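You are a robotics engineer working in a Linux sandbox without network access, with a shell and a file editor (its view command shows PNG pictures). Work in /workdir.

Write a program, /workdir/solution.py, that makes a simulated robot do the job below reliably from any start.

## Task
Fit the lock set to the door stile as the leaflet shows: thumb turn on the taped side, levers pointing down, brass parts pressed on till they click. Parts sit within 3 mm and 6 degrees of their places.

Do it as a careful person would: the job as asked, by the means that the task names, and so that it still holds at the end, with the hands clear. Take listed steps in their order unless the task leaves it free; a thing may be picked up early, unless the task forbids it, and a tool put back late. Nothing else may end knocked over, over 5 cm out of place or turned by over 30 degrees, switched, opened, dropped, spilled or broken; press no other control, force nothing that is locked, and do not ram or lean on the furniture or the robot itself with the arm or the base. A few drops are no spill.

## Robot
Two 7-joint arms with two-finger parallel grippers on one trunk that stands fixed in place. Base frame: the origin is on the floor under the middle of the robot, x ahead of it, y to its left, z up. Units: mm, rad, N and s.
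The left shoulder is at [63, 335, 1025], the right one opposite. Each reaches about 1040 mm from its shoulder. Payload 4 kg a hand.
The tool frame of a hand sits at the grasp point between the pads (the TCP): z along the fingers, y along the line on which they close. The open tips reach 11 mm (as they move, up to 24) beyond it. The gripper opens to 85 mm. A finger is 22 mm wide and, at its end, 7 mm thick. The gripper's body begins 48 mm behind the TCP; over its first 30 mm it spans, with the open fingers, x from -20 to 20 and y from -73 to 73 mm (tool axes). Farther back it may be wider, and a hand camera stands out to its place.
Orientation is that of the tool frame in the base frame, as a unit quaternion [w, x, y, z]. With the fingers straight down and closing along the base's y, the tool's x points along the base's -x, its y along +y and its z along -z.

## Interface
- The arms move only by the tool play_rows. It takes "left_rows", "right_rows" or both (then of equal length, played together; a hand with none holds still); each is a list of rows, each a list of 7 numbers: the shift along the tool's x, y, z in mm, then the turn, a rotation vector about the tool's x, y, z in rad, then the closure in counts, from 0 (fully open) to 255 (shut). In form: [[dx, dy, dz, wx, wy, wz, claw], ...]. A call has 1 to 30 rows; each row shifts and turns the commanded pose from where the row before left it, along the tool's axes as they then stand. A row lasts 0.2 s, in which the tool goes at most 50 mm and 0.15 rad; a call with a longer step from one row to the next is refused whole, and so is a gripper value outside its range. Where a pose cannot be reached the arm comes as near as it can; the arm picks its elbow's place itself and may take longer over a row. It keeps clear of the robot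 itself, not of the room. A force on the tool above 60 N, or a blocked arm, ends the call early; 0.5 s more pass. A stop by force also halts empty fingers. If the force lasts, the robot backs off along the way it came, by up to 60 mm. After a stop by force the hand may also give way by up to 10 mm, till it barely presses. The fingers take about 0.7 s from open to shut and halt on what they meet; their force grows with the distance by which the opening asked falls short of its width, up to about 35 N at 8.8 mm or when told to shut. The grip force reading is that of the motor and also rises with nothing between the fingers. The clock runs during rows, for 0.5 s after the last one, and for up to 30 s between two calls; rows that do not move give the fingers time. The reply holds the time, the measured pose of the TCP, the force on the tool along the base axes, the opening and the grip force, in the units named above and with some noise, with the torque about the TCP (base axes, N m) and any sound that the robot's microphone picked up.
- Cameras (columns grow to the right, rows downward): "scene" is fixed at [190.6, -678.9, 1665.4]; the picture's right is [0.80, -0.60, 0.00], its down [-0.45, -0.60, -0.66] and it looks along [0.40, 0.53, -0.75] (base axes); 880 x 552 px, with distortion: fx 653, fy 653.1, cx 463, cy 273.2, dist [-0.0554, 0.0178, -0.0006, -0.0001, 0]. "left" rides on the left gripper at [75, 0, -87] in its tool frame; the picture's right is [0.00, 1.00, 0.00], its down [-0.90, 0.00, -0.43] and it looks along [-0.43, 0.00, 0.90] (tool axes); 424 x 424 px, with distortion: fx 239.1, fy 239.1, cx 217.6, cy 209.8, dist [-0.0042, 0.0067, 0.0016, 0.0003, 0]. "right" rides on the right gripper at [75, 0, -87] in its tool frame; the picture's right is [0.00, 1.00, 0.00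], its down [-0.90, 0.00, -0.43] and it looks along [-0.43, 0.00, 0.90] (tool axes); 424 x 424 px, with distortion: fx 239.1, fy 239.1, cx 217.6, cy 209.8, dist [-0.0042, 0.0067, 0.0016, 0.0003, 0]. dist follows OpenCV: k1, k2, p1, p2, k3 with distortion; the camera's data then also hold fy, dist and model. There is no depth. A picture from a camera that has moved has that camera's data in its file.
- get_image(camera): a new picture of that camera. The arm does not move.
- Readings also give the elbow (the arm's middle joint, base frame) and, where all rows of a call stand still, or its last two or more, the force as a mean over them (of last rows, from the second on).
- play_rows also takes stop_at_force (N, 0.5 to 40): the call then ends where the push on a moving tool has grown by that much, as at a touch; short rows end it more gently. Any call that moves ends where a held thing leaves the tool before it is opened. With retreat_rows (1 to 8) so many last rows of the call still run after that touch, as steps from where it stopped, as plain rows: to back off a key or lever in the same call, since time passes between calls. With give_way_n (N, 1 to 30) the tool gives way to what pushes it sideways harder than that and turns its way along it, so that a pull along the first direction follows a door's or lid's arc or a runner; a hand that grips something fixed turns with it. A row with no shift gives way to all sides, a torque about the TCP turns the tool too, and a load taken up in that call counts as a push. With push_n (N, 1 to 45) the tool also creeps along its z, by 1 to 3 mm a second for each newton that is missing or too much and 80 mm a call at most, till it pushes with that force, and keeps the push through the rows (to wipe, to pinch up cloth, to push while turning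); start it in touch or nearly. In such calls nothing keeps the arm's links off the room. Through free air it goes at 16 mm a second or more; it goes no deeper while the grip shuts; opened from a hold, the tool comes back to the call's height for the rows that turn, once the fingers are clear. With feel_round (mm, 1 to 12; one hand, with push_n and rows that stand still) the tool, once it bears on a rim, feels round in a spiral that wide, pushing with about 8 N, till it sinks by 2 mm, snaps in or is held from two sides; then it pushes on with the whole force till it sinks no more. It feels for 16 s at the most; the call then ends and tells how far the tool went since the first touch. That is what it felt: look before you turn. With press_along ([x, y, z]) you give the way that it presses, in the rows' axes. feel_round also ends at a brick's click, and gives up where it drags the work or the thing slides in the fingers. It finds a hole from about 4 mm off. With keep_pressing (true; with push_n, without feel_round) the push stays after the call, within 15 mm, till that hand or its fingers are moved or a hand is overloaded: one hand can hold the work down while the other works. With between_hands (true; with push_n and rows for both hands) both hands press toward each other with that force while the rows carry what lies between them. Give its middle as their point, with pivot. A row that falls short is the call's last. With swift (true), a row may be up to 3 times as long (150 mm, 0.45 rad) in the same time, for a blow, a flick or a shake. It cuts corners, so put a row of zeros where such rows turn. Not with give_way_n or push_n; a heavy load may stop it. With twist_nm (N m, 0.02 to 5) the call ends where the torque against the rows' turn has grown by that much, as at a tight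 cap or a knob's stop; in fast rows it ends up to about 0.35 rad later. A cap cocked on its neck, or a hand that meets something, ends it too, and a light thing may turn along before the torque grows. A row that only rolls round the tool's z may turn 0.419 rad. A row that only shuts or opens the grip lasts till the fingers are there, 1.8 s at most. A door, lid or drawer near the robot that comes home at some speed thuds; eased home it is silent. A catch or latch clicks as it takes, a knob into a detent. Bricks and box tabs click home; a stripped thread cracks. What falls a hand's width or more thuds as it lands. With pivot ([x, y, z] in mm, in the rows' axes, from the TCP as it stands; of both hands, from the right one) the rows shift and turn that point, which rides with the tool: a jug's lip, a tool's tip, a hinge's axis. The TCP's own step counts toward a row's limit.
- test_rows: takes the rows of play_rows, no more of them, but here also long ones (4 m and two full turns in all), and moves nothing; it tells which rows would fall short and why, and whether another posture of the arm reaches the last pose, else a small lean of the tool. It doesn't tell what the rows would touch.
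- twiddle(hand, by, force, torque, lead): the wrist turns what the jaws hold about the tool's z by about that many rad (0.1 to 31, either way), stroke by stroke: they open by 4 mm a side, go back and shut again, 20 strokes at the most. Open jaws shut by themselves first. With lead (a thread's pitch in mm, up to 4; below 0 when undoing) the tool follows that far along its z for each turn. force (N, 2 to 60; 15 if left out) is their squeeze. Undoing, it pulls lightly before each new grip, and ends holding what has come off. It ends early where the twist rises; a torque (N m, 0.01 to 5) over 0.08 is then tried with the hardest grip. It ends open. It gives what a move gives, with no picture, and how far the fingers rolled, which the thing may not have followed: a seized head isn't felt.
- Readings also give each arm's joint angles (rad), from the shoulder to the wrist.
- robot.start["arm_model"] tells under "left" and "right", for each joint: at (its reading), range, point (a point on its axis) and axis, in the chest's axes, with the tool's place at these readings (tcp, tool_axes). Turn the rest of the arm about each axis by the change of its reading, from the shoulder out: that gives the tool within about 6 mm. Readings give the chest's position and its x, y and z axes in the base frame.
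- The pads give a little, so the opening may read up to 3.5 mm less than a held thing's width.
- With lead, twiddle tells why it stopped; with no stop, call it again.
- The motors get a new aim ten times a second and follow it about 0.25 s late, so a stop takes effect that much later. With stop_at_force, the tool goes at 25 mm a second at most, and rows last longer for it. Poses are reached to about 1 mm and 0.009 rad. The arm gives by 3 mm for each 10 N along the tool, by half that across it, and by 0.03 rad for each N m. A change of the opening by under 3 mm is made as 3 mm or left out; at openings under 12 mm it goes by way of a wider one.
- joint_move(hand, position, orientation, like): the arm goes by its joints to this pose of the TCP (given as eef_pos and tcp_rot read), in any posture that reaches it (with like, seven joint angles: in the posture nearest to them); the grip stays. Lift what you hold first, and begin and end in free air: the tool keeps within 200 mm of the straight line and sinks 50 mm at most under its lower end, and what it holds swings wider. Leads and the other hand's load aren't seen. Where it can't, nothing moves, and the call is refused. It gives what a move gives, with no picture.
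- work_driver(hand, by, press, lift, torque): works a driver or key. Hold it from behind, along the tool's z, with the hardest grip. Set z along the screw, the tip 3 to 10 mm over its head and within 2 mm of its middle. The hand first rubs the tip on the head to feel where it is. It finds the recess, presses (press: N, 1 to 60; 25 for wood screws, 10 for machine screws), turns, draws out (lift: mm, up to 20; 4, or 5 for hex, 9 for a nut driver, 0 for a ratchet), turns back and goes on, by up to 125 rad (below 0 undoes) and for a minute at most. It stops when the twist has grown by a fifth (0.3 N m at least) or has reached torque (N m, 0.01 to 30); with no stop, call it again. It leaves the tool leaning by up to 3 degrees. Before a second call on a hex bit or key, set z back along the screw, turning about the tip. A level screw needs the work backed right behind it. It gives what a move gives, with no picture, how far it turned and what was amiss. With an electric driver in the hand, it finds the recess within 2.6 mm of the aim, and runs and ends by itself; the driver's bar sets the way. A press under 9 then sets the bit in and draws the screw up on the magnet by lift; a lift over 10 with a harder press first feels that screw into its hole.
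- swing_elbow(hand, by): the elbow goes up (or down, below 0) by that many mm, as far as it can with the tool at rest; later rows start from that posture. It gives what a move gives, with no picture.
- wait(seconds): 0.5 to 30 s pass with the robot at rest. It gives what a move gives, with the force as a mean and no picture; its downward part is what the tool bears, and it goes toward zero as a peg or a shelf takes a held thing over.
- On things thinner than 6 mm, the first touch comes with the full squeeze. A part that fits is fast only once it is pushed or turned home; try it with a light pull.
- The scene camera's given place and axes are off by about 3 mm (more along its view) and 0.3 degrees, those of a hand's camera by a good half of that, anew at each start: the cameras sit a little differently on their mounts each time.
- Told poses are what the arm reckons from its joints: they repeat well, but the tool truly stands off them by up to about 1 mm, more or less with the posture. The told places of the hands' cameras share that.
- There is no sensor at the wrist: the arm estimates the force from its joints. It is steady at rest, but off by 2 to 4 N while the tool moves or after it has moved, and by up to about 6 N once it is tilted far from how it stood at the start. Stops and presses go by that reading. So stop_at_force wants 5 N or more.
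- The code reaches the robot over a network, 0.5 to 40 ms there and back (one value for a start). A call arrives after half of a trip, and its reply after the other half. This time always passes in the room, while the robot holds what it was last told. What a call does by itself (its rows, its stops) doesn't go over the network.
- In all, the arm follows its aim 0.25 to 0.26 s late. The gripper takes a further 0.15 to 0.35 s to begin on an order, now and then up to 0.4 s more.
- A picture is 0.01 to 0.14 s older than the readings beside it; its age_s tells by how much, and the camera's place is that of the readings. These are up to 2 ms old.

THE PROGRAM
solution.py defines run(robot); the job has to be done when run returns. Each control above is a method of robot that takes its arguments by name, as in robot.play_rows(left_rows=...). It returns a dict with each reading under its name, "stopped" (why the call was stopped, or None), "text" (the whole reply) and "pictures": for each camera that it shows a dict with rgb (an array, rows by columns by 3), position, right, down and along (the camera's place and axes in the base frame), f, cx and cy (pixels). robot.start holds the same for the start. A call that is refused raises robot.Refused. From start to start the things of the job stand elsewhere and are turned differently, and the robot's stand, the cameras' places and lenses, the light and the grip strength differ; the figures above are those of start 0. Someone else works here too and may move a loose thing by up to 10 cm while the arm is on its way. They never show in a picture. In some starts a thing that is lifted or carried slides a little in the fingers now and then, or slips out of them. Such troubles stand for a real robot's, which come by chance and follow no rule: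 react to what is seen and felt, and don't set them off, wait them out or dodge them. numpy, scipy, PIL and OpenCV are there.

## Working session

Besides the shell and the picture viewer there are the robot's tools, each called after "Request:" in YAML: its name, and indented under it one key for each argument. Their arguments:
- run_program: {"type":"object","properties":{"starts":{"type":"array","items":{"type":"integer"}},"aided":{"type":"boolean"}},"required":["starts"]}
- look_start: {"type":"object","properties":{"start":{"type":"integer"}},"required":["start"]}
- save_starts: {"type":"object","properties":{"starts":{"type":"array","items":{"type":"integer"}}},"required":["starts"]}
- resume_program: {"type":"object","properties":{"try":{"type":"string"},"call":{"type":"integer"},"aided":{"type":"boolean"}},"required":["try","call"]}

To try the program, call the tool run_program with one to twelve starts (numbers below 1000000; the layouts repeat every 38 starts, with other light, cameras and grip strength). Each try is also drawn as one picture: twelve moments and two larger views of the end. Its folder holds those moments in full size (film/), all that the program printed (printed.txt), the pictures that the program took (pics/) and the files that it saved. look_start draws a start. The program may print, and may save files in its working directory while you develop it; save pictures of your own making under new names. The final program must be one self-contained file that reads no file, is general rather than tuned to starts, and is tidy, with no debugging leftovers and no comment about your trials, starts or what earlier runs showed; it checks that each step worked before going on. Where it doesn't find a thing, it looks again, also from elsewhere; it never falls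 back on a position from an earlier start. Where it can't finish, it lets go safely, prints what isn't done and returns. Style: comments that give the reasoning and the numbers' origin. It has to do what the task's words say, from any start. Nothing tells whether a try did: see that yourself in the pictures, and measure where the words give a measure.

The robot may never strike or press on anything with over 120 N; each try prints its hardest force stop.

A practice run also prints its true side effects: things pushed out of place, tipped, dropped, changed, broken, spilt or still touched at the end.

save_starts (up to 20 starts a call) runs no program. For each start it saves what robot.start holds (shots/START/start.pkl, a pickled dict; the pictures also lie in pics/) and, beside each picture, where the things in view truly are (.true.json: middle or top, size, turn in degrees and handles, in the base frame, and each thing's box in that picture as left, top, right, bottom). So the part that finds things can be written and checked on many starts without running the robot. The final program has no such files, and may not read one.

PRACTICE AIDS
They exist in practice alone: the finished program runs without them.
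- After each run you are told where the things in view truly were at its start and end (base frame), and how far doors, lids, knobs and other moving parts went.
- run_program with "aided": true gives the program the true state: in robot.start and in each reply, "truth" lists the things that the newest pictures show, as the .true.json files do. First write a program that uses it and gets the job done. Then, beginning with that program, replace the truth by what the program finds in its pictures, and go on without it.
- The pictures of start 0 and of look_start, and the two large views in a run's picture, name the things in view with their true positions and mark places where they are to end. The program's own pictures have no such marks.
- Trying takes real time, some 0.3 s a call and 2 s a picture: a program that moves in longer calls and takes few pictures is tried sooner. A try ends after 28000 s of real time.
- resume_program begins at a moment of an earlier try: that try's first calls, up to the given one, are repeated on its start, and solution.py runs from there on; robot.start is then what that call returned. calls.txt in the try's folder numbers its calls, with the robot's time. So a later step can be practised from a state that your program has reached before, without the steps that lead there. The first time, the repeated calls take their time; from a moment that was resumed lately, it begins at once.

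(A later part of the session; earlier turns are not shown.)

```bash
cd /workdir; cat src/h_bench.py src/i_plan.py
```

```text
# ---------------------------------------------------------------------------
# Keeping track of what is where.
# ---------------------------------------------------------------------------

# Points on the bench (stile's frame) to look at: the two sides first, then what those views miss.
LOOKOUTS = [(0, 240), (0, -240), (-170, 70), (-170, -70), (190, 130), (150, -110), (-110, 440), (-110, -440),
            (190, 400), (120, -400)]


class Bench:
    def __init__(self, rig):
        self.rig, self.room = rig, rig.room
        kinds = make_kinds()
        self.parts = [Part(kinds[name]) for name in [*kinds, "rose", "lever"]]
        self.stile = self.leaflet = None

    def all(self, name):
        return [part for part in self.parts if part.kind.name == name]

    def fitted(self, but=None):
        return [(part.kind.model, self.stile @ part.place) for part in self.parts if part.place is not None and part is not but]

    def screens(self):
        """What may hide the bench."""
        return [(STILE + BRACKETS, self.stile)] + self.fitted() + ([] if self.leaflet is None else [(LEAFLET, self.leaflet)])

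    def chart(self, view):
        return Chart(view, self.stile, self.screens())

    def lay(self, part, lie, spot):
        """Note that a part lies at a spot."""
        part.lie, part.at, part.last = lie, spot @ lie.T, spot[:3, 3]
        self.room.put(part, part.kind.model, part.at)
        if lie is self.all("lock")[0].kind.lies[0]:
            self.room.put("holder", HOLDER, spot)

    def forget(self, part):
        part.at = None
        self.room.remove(part)

    def fix(self, part, place):
        """Note that a part is at its place (stile's frame)."""
        part.arm, part.place, part.last = None, place, apply(self.stile, place[:3, 3])
        self.room.put(part, part.kind.model, self.stile @ place)

    def unfix(self, part):
        part.place, part.fallen, part.done = None, True, False
        self.room.remove(part)

    def missing(self):
        return [part for part in self.parts if part.at is None and part.arm is None and part.place is None]

    def survey(self):
        """Find the stile, the leaflet and the parts."""
        pictures = self.rig.reading["pictures"]
        for arm in self.rig.arms:
            arm.calibrate(pictures[arm.name])
        # Until the bench has been seen, the hands stay above the tallest thing on it, the leaflet.
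        self.room.put("unseen", [Box((250, 2000), (-2000, 2000), (0, 1010))], np.eye(4))
        views = [View(pictures["scene"])] + [arm.view(pictures[arm.name]) for arm in self.rig.arms]
        self.stile, share = find_stile(views)
        for arm in self.rig.arms:
            if share < 0.33:
                views = [arm.look_at(np.array([580, 100 * arm.side - 80, BENCH_Z]), 520, [])]
                self.stile, share = find_stile(views)
                arm.park()
        if share < 0.33:
            raise Trouble("the stile wasn't found")
        self.room.put("fixed", STILE + BRACKETS + WALLS, self.stile)
        self.room.put("bench", [Box((-2000, 2000), (-2000, 2000), (0, BENCH_Z))], np.eye(4))
        views = [self.look_out(x, y) for x, y in LOOKOUTS[:2]]
        self.stile = fit(STILE, self.stile, views, (3, 3, 0.3, 0.05, 0.05, 2), reach=4)[0]
        self.room.put("fixed", STILE + BRACKETS + WALLS, self.stile)
        self.leaflet = find_leaflet([self.chart(view) for view in views + [View(self.rig.picture("scene"))]], self.stile)
        if self.leaflet is not None:
            self.room.put("leaflet", LEAFLET, self.leaflet)
        self.room.remove("unseen")
        self.spot(self.missing(), [self.chart(view) for view in views])
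        self.search(self.missing(), LOOKOUTS[2:])

    def look_out(self, x, y, distance=520):
        arm = self.rig.arm(y)
        if np.linalg.norm(arm.other.at[:2, 3] - apply(self.stile, (x, y, 0))[:2]) < 300:
            arm.other.park()
        return arm.look_at(apply(self.stile, (x, y, -180)), distance, self.screens())

    def search(self, parts, lookouts):
        """Look from place after place till the parts are found."""
        for x, y in lookouts:
            parts = [part for part in parts if part.at is None]
            if not parts:
                return
            try:
                self.spot(parts, [self.chart(self.look_out(x, y, 420))])
            except Trouble:
                continue

    def find(self, part):
        """Look for a lost part, first where it was last."""
        lookouts = LOOKOUTS
        if part.last is not None:
            last = np.clip(apply(inv(self.stile), part.last)[:2], (-200, -600), (250, 600))
            last[1] = np.copysign(max(abs(last[1]), 70), last[1])  # beside the stile, not on it
            lookouts = [last] + sorted(LOOKOUTS, key=lambda point: np.linalg.norm(point - last))
        self.search([part], lookouts)
        if part.at is None:
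            raise Trouble("it wasn't found")

    def sighting(self, kind, lie, chart, spot, twins):
        """Measure a thing at a spot; the red knob is what tells the indicator from the thumb turn."""
        spot, score = lie.measure(chart, spot, twins)
        if lie is kind.lies[0] and kind.name in ("indicator", "thumb turn"):
            red = chart.read("red", apply(spot, circle(shift(z=21), 4, 2)[0])).mean() > 0
            score *= red == (kind.name == "indicator")
        return spot, score

    def is_taken(self, lie, spot, but):
        """Whether another part is known to lie there."""
        probes = apply(spot, lie.inner) - 2 * Z
        return any(hidden(part.kind.model, part.at, 1e6 * Z, probes * (1, 1, 0) + BENCH_Z * Z, grow=2).mean() > 0.3
                   for part in self.parts if part.at is not None and part is not but and part.kind.grips and but.kind.grips)

    def spot(self, parts, charts):
        """Give places to those of the parts that the charts show, the surest sightings first."""
        sightings = []
        for kind in {part.kind.name: part.kind for part in parts}.values():
            fallen = any(part.fallen for part in parts if part.kind is kind)
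            for lie, chart in itertools.product(kind.lies + kind.falls * fallen, charts):
                sightings += [(*self.sighting(kind, lie, chart, spot, lie.twins), kind, lie) for spot in lie.guesses(chart, 4)]
        parts = list(parts)
        for spot, score, kind, lie in sorted(sightings, key=lambda sighting: -sighting[1]):
            part = next((part for part in parts if part.kind is kind), None)
            if part and score > kind.least and not self.is_taken(lie, spot, part):
                self.lay(part, lie, spot)
                parts.remove(part)

    def refresh(self, view, wanted, anew):
        """Measure the parts that a close view shows; any may have been moved meanwhile.

        With `anew`, the wanted part's way of lying is decided afresh, as it is seen better now.
        """
        chart, moved = self.chart(view), []
        for part in self.parts:
            if part.at is not None and (part is wanted or part.lie.shown(chart, part.spot) > 0.8):
                twins = part.lie.twins if anew and part is wanted else (0,)
                spot, score = self.sighting(part.kind, part.lie, chart, part.spot, twins)
                if score > part.kind.least and not (anew and part is wanted and part.fallen):
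                    self.lay(part, part.lie, spot)
                else:
                    moved.append(part)
        if wanted in moved:
            self.forget(wanted)
        self.spot(moved, [chart])

    def free_spots(self, part):
        """Places where a part could be put down with room round it, the easiest for both arms first."""
        places = apply(self.stile, level_grid(np.arange(-205, 150, 35), np.arange(-420, 421, 35), -180).reshape(-1, 3))
        radius = np.linalg.norm(part.lie.inner[:, :2], axis=1).max() + 5
        places = places[on_bench(self.stile, places, radius + 15)] * (1, 1, 0) + BENCH_Z * Z
        balls = np.column_stack([places + 12 * Z, np.full(len(places), radius)])[:, None]
        places = places[self.room.gap(balls, skip=[part, "bench"]) > 25]
        return places[np.argsort(cdist(places, [arm.shoulder for arm in self.rig.arms]).max(1))]
# ---------------------------------------------------------------------------
# Choosing arms and grips.  Costs are about 0 for an easy pose and 1 for a strained one.
# ---------------------------------------------------------------------------

HOVER, NEAR = 120.0, 45.0  # how far back along the fingers the hand stops to look at a part
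STAND_OFF = 55.0  # how far before its entry a part is first held, with the boss still in view
LEEWAY = 12.0  # how much wider than a part the fingers open
HAND_OVER, RELAY = 5.0, 15.0  # what it costs to pass a part on in the air, or by way of the bench


def cheapest(options):
    """The least of tuples that begin with a cost, or None if none is finite."""
    return min((option for option in options if np.isfinite(option[0])), key=lambda option: option[0], default=None)


def approach(T, *distances):
    return [T @ shift(z=-distance) for distance in distances]


def camera_below(T):
    """A camera above the hand sees the stile's top and stays clear of the bench."""
    return 0.3 * (1 - T[2, 0])


def works_on(arm, frame):
    """Each arm keeps to its own face of the stile; the top is open to both."""
    return arm.side * frame[1, 2] > -0.5


class Planner:
    """The ways to bring one part to one place."""

    def __init__(self, bench, part, place):
        self.bench, self.room, self.arms = bench, bench.room, bench.rig.arms
        self.part, self.kind, self.place = part, part.kind, place
        self.finals, self.meetings = {}, {}
        for arm, grip in itertools.product(self.arms, self.kind.grips):
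            way = grip.final and self.way_in(arm, grip)
            if way:
                self.finals[arm, grip] = way[0] + grip.cost
        if not self.finals:
            raise Trouble("no hand can get at its place")

    def cost(self, arm, route, grip):
        tightness = self.room.tightness(route[::-1], (grip.width + LEEWAY, grip.width), self.part)
        return tightness + arm.effort(route) if np.isfinite(tightness) else np.inf

    def way_down(self, arm, T, grip):
        """The cost of going down to a pose on the bench, which a hand does at 50 degrees off upright at most."""
        return self.cost(arm, approach(T, HOVER, 80, NEAR, 20, 0), grip) if T[2, 2] < -0.64 else np.inf

    def way_in(self, arm, grip):
        """Cost and pose (stile's frame) of the best among the part's like poses at its place."""
        options = []
        for goal in (self.place @ like for like in self.kind.turns):
            heights = self.kind.entry + STAND_OFF, self.kind.entry, self.kind.short
            route = [self.bench.stile @ goal @ shift(z=z) @ grip.T for z in heights]
            if works_on(arm, goal):
                options.append((self.cost(arm, route, grip) + camera_below(route[0]), goal))
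        return cheapest(options)

    def meeting(self, giver, hold):
        """Cost, the giver's pose, the part's like turn and the taker's grip for a hand-over."""
        if (giver, hold) not in self.meetings:
            # Over the bench and beside the stile, so that a part that slips falls on nothing.
            x, y = self.bench.stile[:2, 3]
            middle = (max(x - 120, 430), y - np.copysign(max(abs(y), 110), y), 1060)
            options = []
            for (taker, grip), like in itertools.product(sorted(self.finals, key=self.finals.get), self.kind.turns):
                if taker is giver or len(options) >= 60:
                    continue
                T = inv(hold.T) @ like @ grip.T
                if min(between(placed(pose_, hand_balls(grip.width + LEEWAY)), hand_balls(width))
                       for pose_ in approach(T, 0, 25, 50) for width in (hold.width, hold.width + LEEWAY)) < 2:
                    continue
                # Each hand comes from its own side, and together they point down or ahead.
                common = Z + T[:3, 2] + 1e-3 * X
                both = aim((0, 0, 0), common, Z - T[:3, 2])
                for pitch, yaw in itertools.product((0, 30, 60, -30), (0, 25, -25)):
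                    tool = (pose(middle) @ turn(Z, yaw * DEG) @ turn(Y, -pitch * DEG)
                            @ aim((0, 0, 0), -Z, -giver.side * Y) @ inv(both))
                    cost = giver.effort(approach(tool, 0, 70))
                    if np.isfinite(cost):
                        cost += taker.effort(approach(tool @ T, 80, 0)) + 0.003 * (abs(pitch) + abs(yaw))
                    if np.isfinite(cost):
                        options.append((cost + self.finals[taker, grip], tool, like, grip))
            self.meetings[giver, hold] = cheapest(options)
        return self.meetings[giver, hold]

    def pick(self, at):
        """Cost, arm, grip and tool pose with which to take the part up where it lies `at`."""
        def least(arm, grip):
            onward = self.finals.get((arm, grip), HAND_OVER + min(self.finals.values()))
            return grip.cost + self.part.failures.count((arm, grip)) + onward

        options = [(np.inf,)]
        for arm, grip in sorted(itertools.product(self.arms, self.kind.grips), key=lambda pair: least(*pair)):
            if least(arm, grip) > min(option[0] for option in options) - 0.1:
                break
            way = cheapest((self.way_down(arm, T, grip), T) for T in (at @ like @ grip.reach for like in self.kind.turns))
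            if way:
                cost = way[0] + least(arm, grip)
                if (arm, grip) not in self.finals:
                    cost += self.meeting(arm, grip)[0] if self.meeting(arm, grip) else RELAY - HAND_OVER
                options.append((cost, arm, grip, way[1]))
        return cheapest(options)

    def resting_places(self, arm, grip):
        """Lies, spots and tool poses in which the arm could put the part down, the easiest first."""
        for place, lie in itertools.product(self.bench.free_spots(self.part), self.kind.lies + self.kind.falls):
            hold = min((lie.T @ like @ grip.T for like in self.kind.turns), key=lambda T: T[2, 2])
            spots = [pose(place) @ roll for roll in rolls(12) if lie.bare]
            costs = [self.way_down(arm, spot @ hold, grip) for spot in spots]
            yield from [(lie, spots[i], spots[i] @ hold) for i in np.argsort(costs)[:3] if costs[i] < 2]

    def relay(self, arm, grip):
        """A resting place from which the part can be brought to its place."""
        for lie, spot, T in itertools.islice(self.resting_places(arm, grip), 15):
            after = self.pick(spot @ lie.T)
            if after and after[0] < RELAY:
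                return lie, spot, T
        raise Trouble("there is no place to pass it on")


def touch_pose(bench, part, frame):
    """The arm and the tool's pose (stile's frame) for the finger tips on the button of a part at `frame`."""
    point, width = part.kind.button
    options = []
    for grip, roll in itertools.product(pinches((0, 0, 0), -Z, Y, width, (0, 15, -15, 30, -30)), rolls(4)[:2]):
        T = frame @ pose(point) @ roll @ grip.T
        route = [bench.stile @ frame @ shift(z=z) @ inv(frame) @ T for z in (80, 0)]
        # Tips that lie flat on the part are the surest, so leaning counts threefold.
        cost = (bench.room.tightness(route[1:], [width], part) + bench.room.tightness(route[:1], [OPEN], part)
                + 3 * grip.cost + camera_below(route[0]))
        options += [(cost + arm.effort(route) + 0.2 * gap(arm.at, route[0])[1] + 0.5 * (gap(arm.at, route[0])[0] > 200), arm, T)
                    for arm in bench.rig.arms if works_on(arm, frame) and np.isfinite(cost)]
    if not cheapest(options):
        raise Trouble(f"no hand can press on the {part.kind.name}")
    return cheapest(options)[1:]
```

```bash
cd /workdir; cat src/j_job.py; cat w/log.py
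```

```text
# ---------------------------------------------------------------------------
# The job.
# ---------------------------------------------------------------------------

LEFT, RIGHT = 1, -1  # the faces of the stile; the tape is on the right one


class Step:
    """A part's place in the stile's frame, its number in the leaflet and the spindle that it goes over."""

    def __init__(self, number, title, place, over=None):
        self.number, self.title, self.place, self.over = number, title, place, over
        self.side = int(np.sign(round(place[1, 3])))
        self.kind = title.removeprefix("left ").removeprefix("right ")


# The lock's forend lies under the 3 mm faceplate, a lever on its 10 mm rose.
STEPS = [Step(2, "lock", shift(z=-3)),
         Step(3, "long spindle", seat(RIGHT, LEVER_X) @ shift(z=-HALF_THICK)),
         Step(3, "short spindle", seat(RIGHT, TURN_X) @ shift(z=-HALF_THICK)),
         Step(4, "faceplate", np.eye(4)),
         Step(5, "indicator", seat(LEFT, TURN_X), "short spindle"),
         Step(6, "thumb turn", seat(RIGHT, TURN_X), "short spindle"),
         Step(7, "right rose", seat(RIGHT, LEVER_X), "long spindle"),
         Step(7, "left rose", seat(LEFT, LEVER_X), "long spindle"),
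         Step(8, "right lever", seat(RIGHT, LEVER_X) @ shift(z=10), "long spindle"),
         Step(8, "left lever", seat(LEFT, LEVER_X) @ shift(z=10), "long spindle")]


class Job:
    def __init__(self, robot):
        self.rig = Rig(robot)
        self.bench = Bench(self.rig)
        self.parts = {}  # by step

    # -- holding --

    def grasp(self, part, arm, grip, at):
        """Shut the fingers on a part that is `at` a pose."""
        arm.open_to(0)
        arm.rest()
        if not arm.holds(grip.width) and (grip.reach is grip.T or arm.width < grip.width):
            raise Trouble(f"the fingers shut to {arm.width:.0f} mm, not to {grip.width:.0f}")
        # The pads centre the part and square it up; only its place along them is as it was seen.
        off = inv(arm.at) @ at @ grip.T
        part.arm, part.grip = arm, grip
        self.note_hold(part, shift(off[0, 3], 0, off[2, 3]) @ turn(Y, rotvec(off)[1]) @ inv(grip.T))

    def note_hold(self, part, held):
        part.held, part.arm.load = held, placed(held, part.kind.balls)

    def let_go(self, arm, width):
        arm.open_to(width + LEEWAY)
        arm.load = np.zeros((0, 4))
        arm.withdraw()

    def regard(self, part):
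        """Look at a held part, which may have slid between the pads; returns the view."""
        arm = part.arm
        view = arm.look()
        if not arm.holds(part.grip.width):
            raise Trouble("it slipped out of the fingers")
        pads = shift(z=tip_reach(part.grip.width) - 8)
        model, tool = posed(part.kind.model, inv(pads) @ part.held), view.screens[0][1]
        slack = (1, 0.1, 1, 0.4, 2, 0.4)
        T, share = fit(model, tool @ pads, [view], slack, reach=4)
        slid = scan(model, tool @ pads, [view], spread(10, 0, 10, 1.0, [turn(Y, a * DEG) for a in range(-15, 16, 3)]))
        slid, slid_share = fit(model, slid, [view], slack, reach=3)
        if slid_share > share + 0.08:
            T = slid
        self.note_hold(part, inv(tool) @ T @ inv(pads) @ part.held)
        view.screens.append((part.kind.model, tool @ part.held))
        return view

    def stile_in(self, views):
        """The stile as this arm sees it from here: that cancels the arm's own error of about 1 mm."""
        return fit(STILE, self.bench.stile, views, (2, 2, 2, 0.1, 0.1, 0.5), reach=5, screens=self.bench.fitted())[0]

    # -- from the bench to a hand --

    def pick(self, part, planner):
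        """Take a part up, unless a closer look shows that it no longer lies as planned for."""
        plan = planner.pick(part.at)
        if plan is None:
            raise Trouble("no hand can get at it")
        _, arm, grip, T = plan
        part.failures.append((arm, grip))
        arm.other.park()
        arm.withdraw()
        arm.open_to(OPEN)
        arm.travel(T @ shift(z=-HOVER), approach(T, NEAR, 0))
        for distance in (NEAR, 0):
            self.bench.refresh(arm.look(), part, anew=distance > 0)
            if part.at is None:
                return
            planned = T
            T = min((part.at @ like @ grip.reach for like in part.kind.turns), key=lambda pose_: gap(pose_, planned)[1])
            length, angle = gap(T, planned)
            if length > 25 or angle > 0.4 or np.isinf(planner.way_down(arm, T, grip)):
                return
            arm.open_to(grip.width + LEEWAY)
            arm.glide(T @ shift(z=-NEAR))
        if arm.creep(T, 8) and arm.creep(T, 8) and gap(arm.at, T)[0] > 2.5:
            raise Trouble("the fingers met something")
        arm.settle(T, 0.5)
        self.grasp(part, arm, grip, T @ inv(grip.T))
        part.failures.pop()
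        self.bench.forget(part)
        # Straight up first: the lock stands 32 mm deep in its holder.
        arm.glide(shift(z=45) @ T, step=10)
        arm.withdraw()
        self.regard(part)

    def hand_over(self, part, meeting):
        _, tool, like, grip = meeting
        giver, taker, width = part.arm, part.arm.other, part.grip.width
        taker.park()
        giver.travel(tool, approach(tool, 70))
        T = giver.at @ part.held @ like @ grip.T
        taker.open_to(OPEN)
        taker.travel(T @ shift(z=-80), [T])
        self.regard(part)
        # The taker goes by what its own camera sees, as the two arms disagree by up to 2 mm.
        at = fit(part.kind.model, giver.at @ part.held, [taker.look()], (2, 2, 2, 1.5, 1.5, 1.5), reach=6,
                 screens=[(hand_shape(width), giver.at)])[0] @ like
        taker.open_to(grip.width + LEEWAY)
        taker.glide(at @ grip.T @ shift(z=-50))
        if taker.creep(at @ grip.T, 8) and taker.creep(at @ grip.T, 8):
            raise Trouble("the taking hand met something")
        taker.settle(at @ grip.T, 0.5)
        self.grasp(part, taker, grip, at)
        giver.haven, taker.haven = tool @ shift(z=-70), taker.aimed
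        self.let_go(giver, width)
        giver.park()

    def set_down(self, part, planner):
        arm, grip = part.arm, part.grip
        lie, spot, T = planner.relay(arm, grip)
        arm.other.park()
        arm.travel(T @ shift(z=-HOVER), approach(T, NEAR, 0))
        self.regard(part)
        T = T @ inv(grip.T) @ inv(part.held)
        arm.glide(shift(z=15) @ T)
        arm.creep(shift(z=-1) @ T)
        part.arm = None
        self.bench.lay(part, lie, spot)
        self.let_go(arm, grip.width)

    # -- from the hand to its place --

    def reach_for(self, part, frame):
        """Bring an open hand before the button of a part at `frame` (stile's frame).

        Returns the arm, its view and the tool's pose at the touch in the stile's frame.
        """
        arm, T = touch_pose(self.bench, part, frame)
        before = self.bench.stile @ pose(80 * frame[:3, 2]) @ T
        arm.withdraw()
        arm.open_to(OPEN)
        arm.travel(before, [self.bench.stile @ T])
        return arm, arm.look(), T

    def touch(self, part, frame, arm, view, T, beyond):
        """Shut the fingers as the button needs, and creep up to it and `beyond`."""
        T, way = self.stile_in([view]) @ T, -(self.bench.stile @ frame)[:3, 2]
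        arm.open_to(part.kind.button[1])
        arm.settle(pose(-(part.kind.short + 8) * way) @ T, 0.5)
        arm.tare()
        if not arm.creep(pose(beyond * way) @ T, 10) and beyond <= 0:
            arm.settle(pose(beyond * way) @ T)
        return way

    def back_up(self, spindle, arm):
        """Hold finger tips at a spindle's end, since a light touch slides it through the lock."""
        frame = spindle.place if works_on(arm, spindle.place) else spindle.place @ UPSIDE_DOWN
        self.touch(spindle, frame, *self.reach_for(spindle, frame), beyond=-0.3)

    def press_home(self, arm, way, forces):
        """Push harder and harder till it clicks; the parts do so at 15 to 30 N."""
        for force in forces:
            if "snap" not in self.rig.heard:
                arm.press(way, force)
        arm.relax(way)

    def insert(self, part, step, goal):
        arm, kind, stile, views = part.arm, part.kind, self.bench.stile, []

        def tool(height):
            return stile @ goal @ shift(z=height) @ inv(part.held)

        def height():
            return (inv(stile @ goal) @ arm.at @ part.held)[2, 3]

        arm.other.park()
        arm.travel(tool(kind.entry + STAND_OFF), [tool(kind.entry), tool(kind.short)])
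        if step.over and not any(other.over == step.over and other.side != step.side and other.kind != "rose"
                                 and self.parts[other].done for other in STEPS):
            self.back_up(self.bench.all(step.over)[0], arm.other)
        for stop in (kind.entry + STAND_OFF, kind.entry):
            arm.glide(tool(stop))
            views.append(self.regard(part))
            stile = self.stile_in(views)
        arm.settle(tool(kind.entry))
        arm.tare()
        self.rig.heard.clear()
        way, reached = -(stile @ goal)[:3, 2], np.inf
        for _ in range(6):
            arm.creep(arm.aimed @ part.held @ shift(z=(kind.short or -3) - height()) @ inv(part.held))
            if height() < kind.short + 3:
                break
            # A stop with no headway since the last one is a rim, and not the wandering force reading.
            if height() > reached - 1:
                arm.press(way, 8, feel_round=3)
            reached = height()
        else:
            raise Trouble("it doesn't go in")
        if kind.short:
            arm.glide(arm.aimed @ part.held @ shift(z=kind.short - height()) @ inv(part.held))
        else:
            self.press_home(arm, way, (18, 26, 34) if kind.clicks else (8,))
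        self.bench.fix(part, goal)
        self.let_go(arm, part.grip.width)

    def sits(self, part, view):
        """How far out of its place a part is seen to stand, or None if it isn't there."""
        place = self.stile_in([view]) @ part.place
        screens = [(STILE, place @ inv(part.place))] + self.bench.fitted(but=part)
        T = scan(part.kind.model, place, [view], spread(0, 0, part.kind.short + 5, 0.5), screens)
        T, share = fit(part.kind.model, T, [view], (0.7, 0.7, 2, 0.5, 0.5, 1), reach=3, screens=screens)
        return (inv(place) @ T)[2, 3] if share > 0.25 else None

    def secure(self, part, arm):
        """See that a part is at its place, and push it the rest of the way with the finger tips."""
        kind = part.kind
        if kind.button and "snap" not in self.rig.heard:
            arm, view, T = self.reach_for(part, part.place)
            if self.sits(part, view) is None:
                raise Lost()
            way = self.touch(part, part.place, arm, view, T, beyond=3 if kind.clicks else 0)
            if kind.clicks:
                self.press_home(arm, way, (20, 28, 36, 44))
            arm.withdraw()
            if kind.clicks and "snap" not in self.rig.heard:
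                raise Trouble("it doesn't click")
        arm.open_to(OPEN)
        if self.sits(part, arm.look()) is None:
            raise Lost()
        part.done = True

    # -- steps --

    def share_out(self):
        """Of two like parts, a rose is best taken on its own side, a lever on the other."""
        for step in STEPS:
            side = -step.side if step.kind == "lever" else step.side
            spare = [part for part in self.bench.all(step.kind) if part not in self.parts.values()]
            self.parts[step] = max(spare, key=lambda part: 0 if part.at is None else side * (part.at - self.bench.stile)[1, 3])

    def next_step(self):
        """In the leaflet's order; within one of its numbers, first the part that lies nearest the stile,
        before the other one is in the way."""
        def order(step):
            at = self.parts[step].at
            return step.number, 0 if at is None else np.linalg.norm((at - self.bench.stile)[:2, 3])
        return min((step for step in STEPS if not self.parts[step].done), key=order, default=None)

    def advance(self, part, step, planner):
        """Do the next thing that the part needs."""
        if part.place is not None:
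            self.secure(part, self.worker)
        elif part.arm is None and part.at is None:
            self.bench.find(part)
        elif part.arm is None:
            self.pick(part, planner)
        elif (part.arm, part.grip) in planner.finals:
            self.worker = part.arm
            self.insert(part, step, planner.way_in(part.arm, part.grip)[1])
        elif planner.meeting(part.arm, part.grip):
            self.hand_over(part, planner.meeting(part.arm, part.grip))
        else:
            self.set_down(part, planner)

    def recover(self, part, step):
        """After trouble: note whether the part is still held, and get the hands into free air."""
        if part.arm is not None:
            arm = part.arm
            arm.rest()
            if not arm.holds(part.grip.width):
                at = inv(self.bench.stile) @ arm.at @ part.held
                part.arm, part.last, part.fallen = None, arm.at[:3, 3], True
                if gap(at, step.place)[0] < part.kind.entry:
                    self.bench.fix(part, min((step.place @ like for like in part.kind.turns), key=lambda T: gap(T, at)[1]))
        for arm in self.rig.arms:
            if arm is part.arm:
                arm.withdraw()
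            else:
                self.let_go(arm, arm.width if arm.claw == 255 else arm.width - LEEWAY)

    def do(self, step):
        part = self.parts[step]
        planner, troubles = Planner(self.bench, part, step.place), []
        for _ in range(24):
            try:
                self.advance(part, step, planner)
            except Lost:
                self.bench.unfix(part)
            except Trouble as trouble:
                troubles.append(trouble)
                print(f"{step.title}: {trouble}")
                self.recover(part, step)
            if part.done:
                return
            if len(troubles) > 6:
                break
        raise Trouble("it couldn't be fitted")


def run(robot):
    job = Job(robot)
    try:
        job.bench.survey()
        job.share_out()
        while job.next_step():
            job.do(job.next_step())
    except Trouble as trouble:
        print(f"Stopped: {trouble}")
    for arm in job.rig.arms:
        arm.park()
    undone = [step.title for step in STEPS if step not in job.parts or not job.parts[step].done]
    print("Not done: " + ", ".join(undone) if undone else "The lock set is fitted.")


# ======== development logging (never part of the final program) ========
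import time as _time, pickle as _pickle, traceback as _tb, builtins as _b
np.set_printoptions(precision=1, suppress=True, linewidth=200)
_LOG = open("log.txt", "w"); _S = {"n": 0, "depth": 0, "rig": None, "pics": [], "job": None}
def L(*a):
    r = _S["rig"]
    _b.print("%4d %5.0f %s" % (_S["n"], r.reading["time"] if r else 0, " " * _S["depth"]) + " ".join(str(x) for x in a), file=_LOG, flush=True)
def print(*a):
    L("PRINT", *a); _b.print("[%d]" % _S["n"], *a)
def _d(D): return "%s %s" % (D[:3, 3], rotvec(D) / DEG)
def _wrap(cls, name, before=None, after=None):
    f = getattr(cls, name)
    def g(*a, **k):
        if before: L(name, before(*a, **k))
        _S["depth"] += 1
        try: r = f(*a, **k)
        finally: _S["depth"] -= 1
        if after: L(name, "->", after(r, *a, **k))
        return r
    setattr(cls, name, g)
_order = Rig.order
def _order2(self, arm, control, **a):
    _S["rig"] = self; _S["n"] += 1
    try: return _order(self, arm, control, **a)
    except self.robot.Refused as e: _S["n"] -= 1; L("REFUSED", str(e)[:150]); raise
    finally:
        r = self.reading
        if r.get("heard") or (r.get("stopped") and "as was asked" not in r["stopped"]): L("#", arm.name, control, r.get("heard"), r.get("stopped"))
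        if "feel_round" in a: L("#", [l for l in r["text"].split("\n") if not l.startswith(("left_", "right_", "chest", "time", "stops so"))])
Rig.order = _order2
_picture = Rig.picture
def _picture2(self, c):
    _S["rig"] = self; _S["n"] += 1; r = self.robot.get_image(camera=c); _S["truth"] = r.get("truth"); return r["pictures"][c]
Rig.picture = _picture2
_view = Arm.view
def _view2(self, p):
    v = _view(self, p); job = _S["job"]; v.n = len(_S["pics"])
    _S["pics"].append(dict(n=_S["n"], arm=self.name, frame=v.frame, tool=v.screens[0][1], width=self.width, stile=job.bench.stile, truth=_S.get("truth"),
        parts=[(q.kind.name, q.at, q.held if q.arm is self else None, q.place) for q in job.bench.parts]))
    _pickle.dump(_S["pics"], open("views.pkl", "wb")); return v
Arm.view = _view2
def _truth(part):
    t = [q for q in (_S.get("truth") or []) if isinstance(q, dict) and q.get("name", "").endswith(part.kind.name)]
    return [(q["centre"], q["yaw"], q["tilt"]) for q in t]
def _grip(p): return "%s w%.0f #%d" % (p.arm.name, p.grip.width, p.kind.grips.index(p.grip)) if p.arm else "-"
_wrap(Job, "do", lambda s, st: "======== " + st.title + " cpu %.0f" % _time.process_time())
_wrap(Bench, "survey", None, lambda r, s: "%s leaflet %s " % (_d(s.stile), None if s.leaflet is None else s.leaflet[:2, 3]) + " ".join("%s%s" % (p.kind.name, None if p.at is None else p.spot[:2, 3]) for p in s.parts))
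_wrap(Bench, "find", lambda s, p: p.last, lambda r, s, p: (p.spot[:2, 3], (p.kind.lies + p.kind.falls).index(p.lie), _truth(p)))
_wrap(Bench, "refresh", None, lambda r, s, v, p, anew: ("pic%d" % v.n, None if p.at is None else (p.spot[:3, 3], round(yaw_of(p.spot) / DEG)), _truth(p)))
_sighting = Bench.sighting
def _sighting2(self, kind, lie, chart, spot, twins):
    r = _sighting(self, kind, lie, chart, spot, twins)
    if r[1] > 0.2 or _S["depth"] > 2: L("sight", kind.name, (kind.lies + kind.falls).index(lie), r[0][:2, 3], "%.2f" % r[1])
    return r
Bench.sighting = _sighting2
_wrap(Planner, "pick", None, lambda r, s, at: r and "%.1f %s #%d z%s" % (r[0], r[1].name, s.kind.grips.index(r[2]), r[3][:3, 2]))
_wrap(Job, "pick", lambda s, p, pl: "", lambda r, s, p, pl: _grip(p))
_wrap(Job, "grasp", None, lambda r, s, p, arm, g, at: "width %.1f F%s off %s" % (arm.width, arm.force, _d(p.held @ g.T)))
_wrap(Job, "regard", None, lambda v, s, p: "pic%d w%.1f off %s %s" % (v.n, p.arm.width, _d(p.held @ p.grip.T), _S.get("fits")))
_wrap(Job, "stile_in", None, lambda r, s, v: "pic%d %s %s" % (v[-1].n, _d(r), _S["fits"][-1]))
_wrap(Job, "sits", None, lambda r, s, p, v: "pic%d %s %s %s" % (v.n, r if r is None else round(r, 1), _S["fits"][-1], _truth(p)))
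for _n in ("hand_over", "set_down", "back_up", "secure", "recover"): _wrap(Job, _n, lambda *a: "")
def _ins(s, p, st, goal): _S["goal"] = (s, p, goal); return _grip(p)
_wrap(Job, "insert", _ins)
def _state(arm):
    s, p, goal = _S.get("goal") or (None, None, None)
    if p is None or p.arm is not arm: return "%s at %s F%s w%.1f" % (arm.name, arm.at[:3, 3], arm.force - arm.idle_force, arm.width)
    G = _S["stile"] @ goal
    return "%s F%s w%.1f" % (_d(inv(G) @ arm.at @ p.held), (arm.force - arm.idle_force) @ G[:3, :3], arm.width)
_si = Job.stile_in
def _si2(s, v): _S["stile"] = _si(s, v); return _S["stile"]
Job.stile_in = _si2
_S["stile"] = np.eye(4)
_wrap(Arm, "creep", None, lambda r, arm, *a: "%s %s" % (r, _state(arm)))
_wrap(Arm, "press", None, lambda r, arm, way, f, **k: "%s %s %s" % (f, k or "", _state(arm)))
_wrap(Arm, "relax", None, lambda r, arm, way: _state(arm))
_wrap(Arm, "tare", None, lambda r, arm: "%s %s" % (arm.idle_force, _state(arm)))
_wrap(Arm, "travel", None, lambda r, arm, T, then=(): "%s %s q%s" % (arm.name, T[:3, 3].round(), arm.joints))
_fit = fit
def fit(*a, **k):
    r = _fit(*a, **k); _S["fits"] = (_S.get("fits") or [])[-1:] + [round(r[1], 2)]; return r
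_init = Job.__init__
def _init2(self, robot): _S["job"] = self; _init(self, robot); _S["rig"] = self.rig
Job.__init__ = _init2
_run = run
def run(robot):
    try: _run(robot)
    except Exception: L(_tb.format_exc()); _b.print(_tb.format_exc()[-600:])
    _b.print("time", _S["rig"].reading["time"], "calls", _S["n"], "cpu %.0f" % _time.process_time())
```

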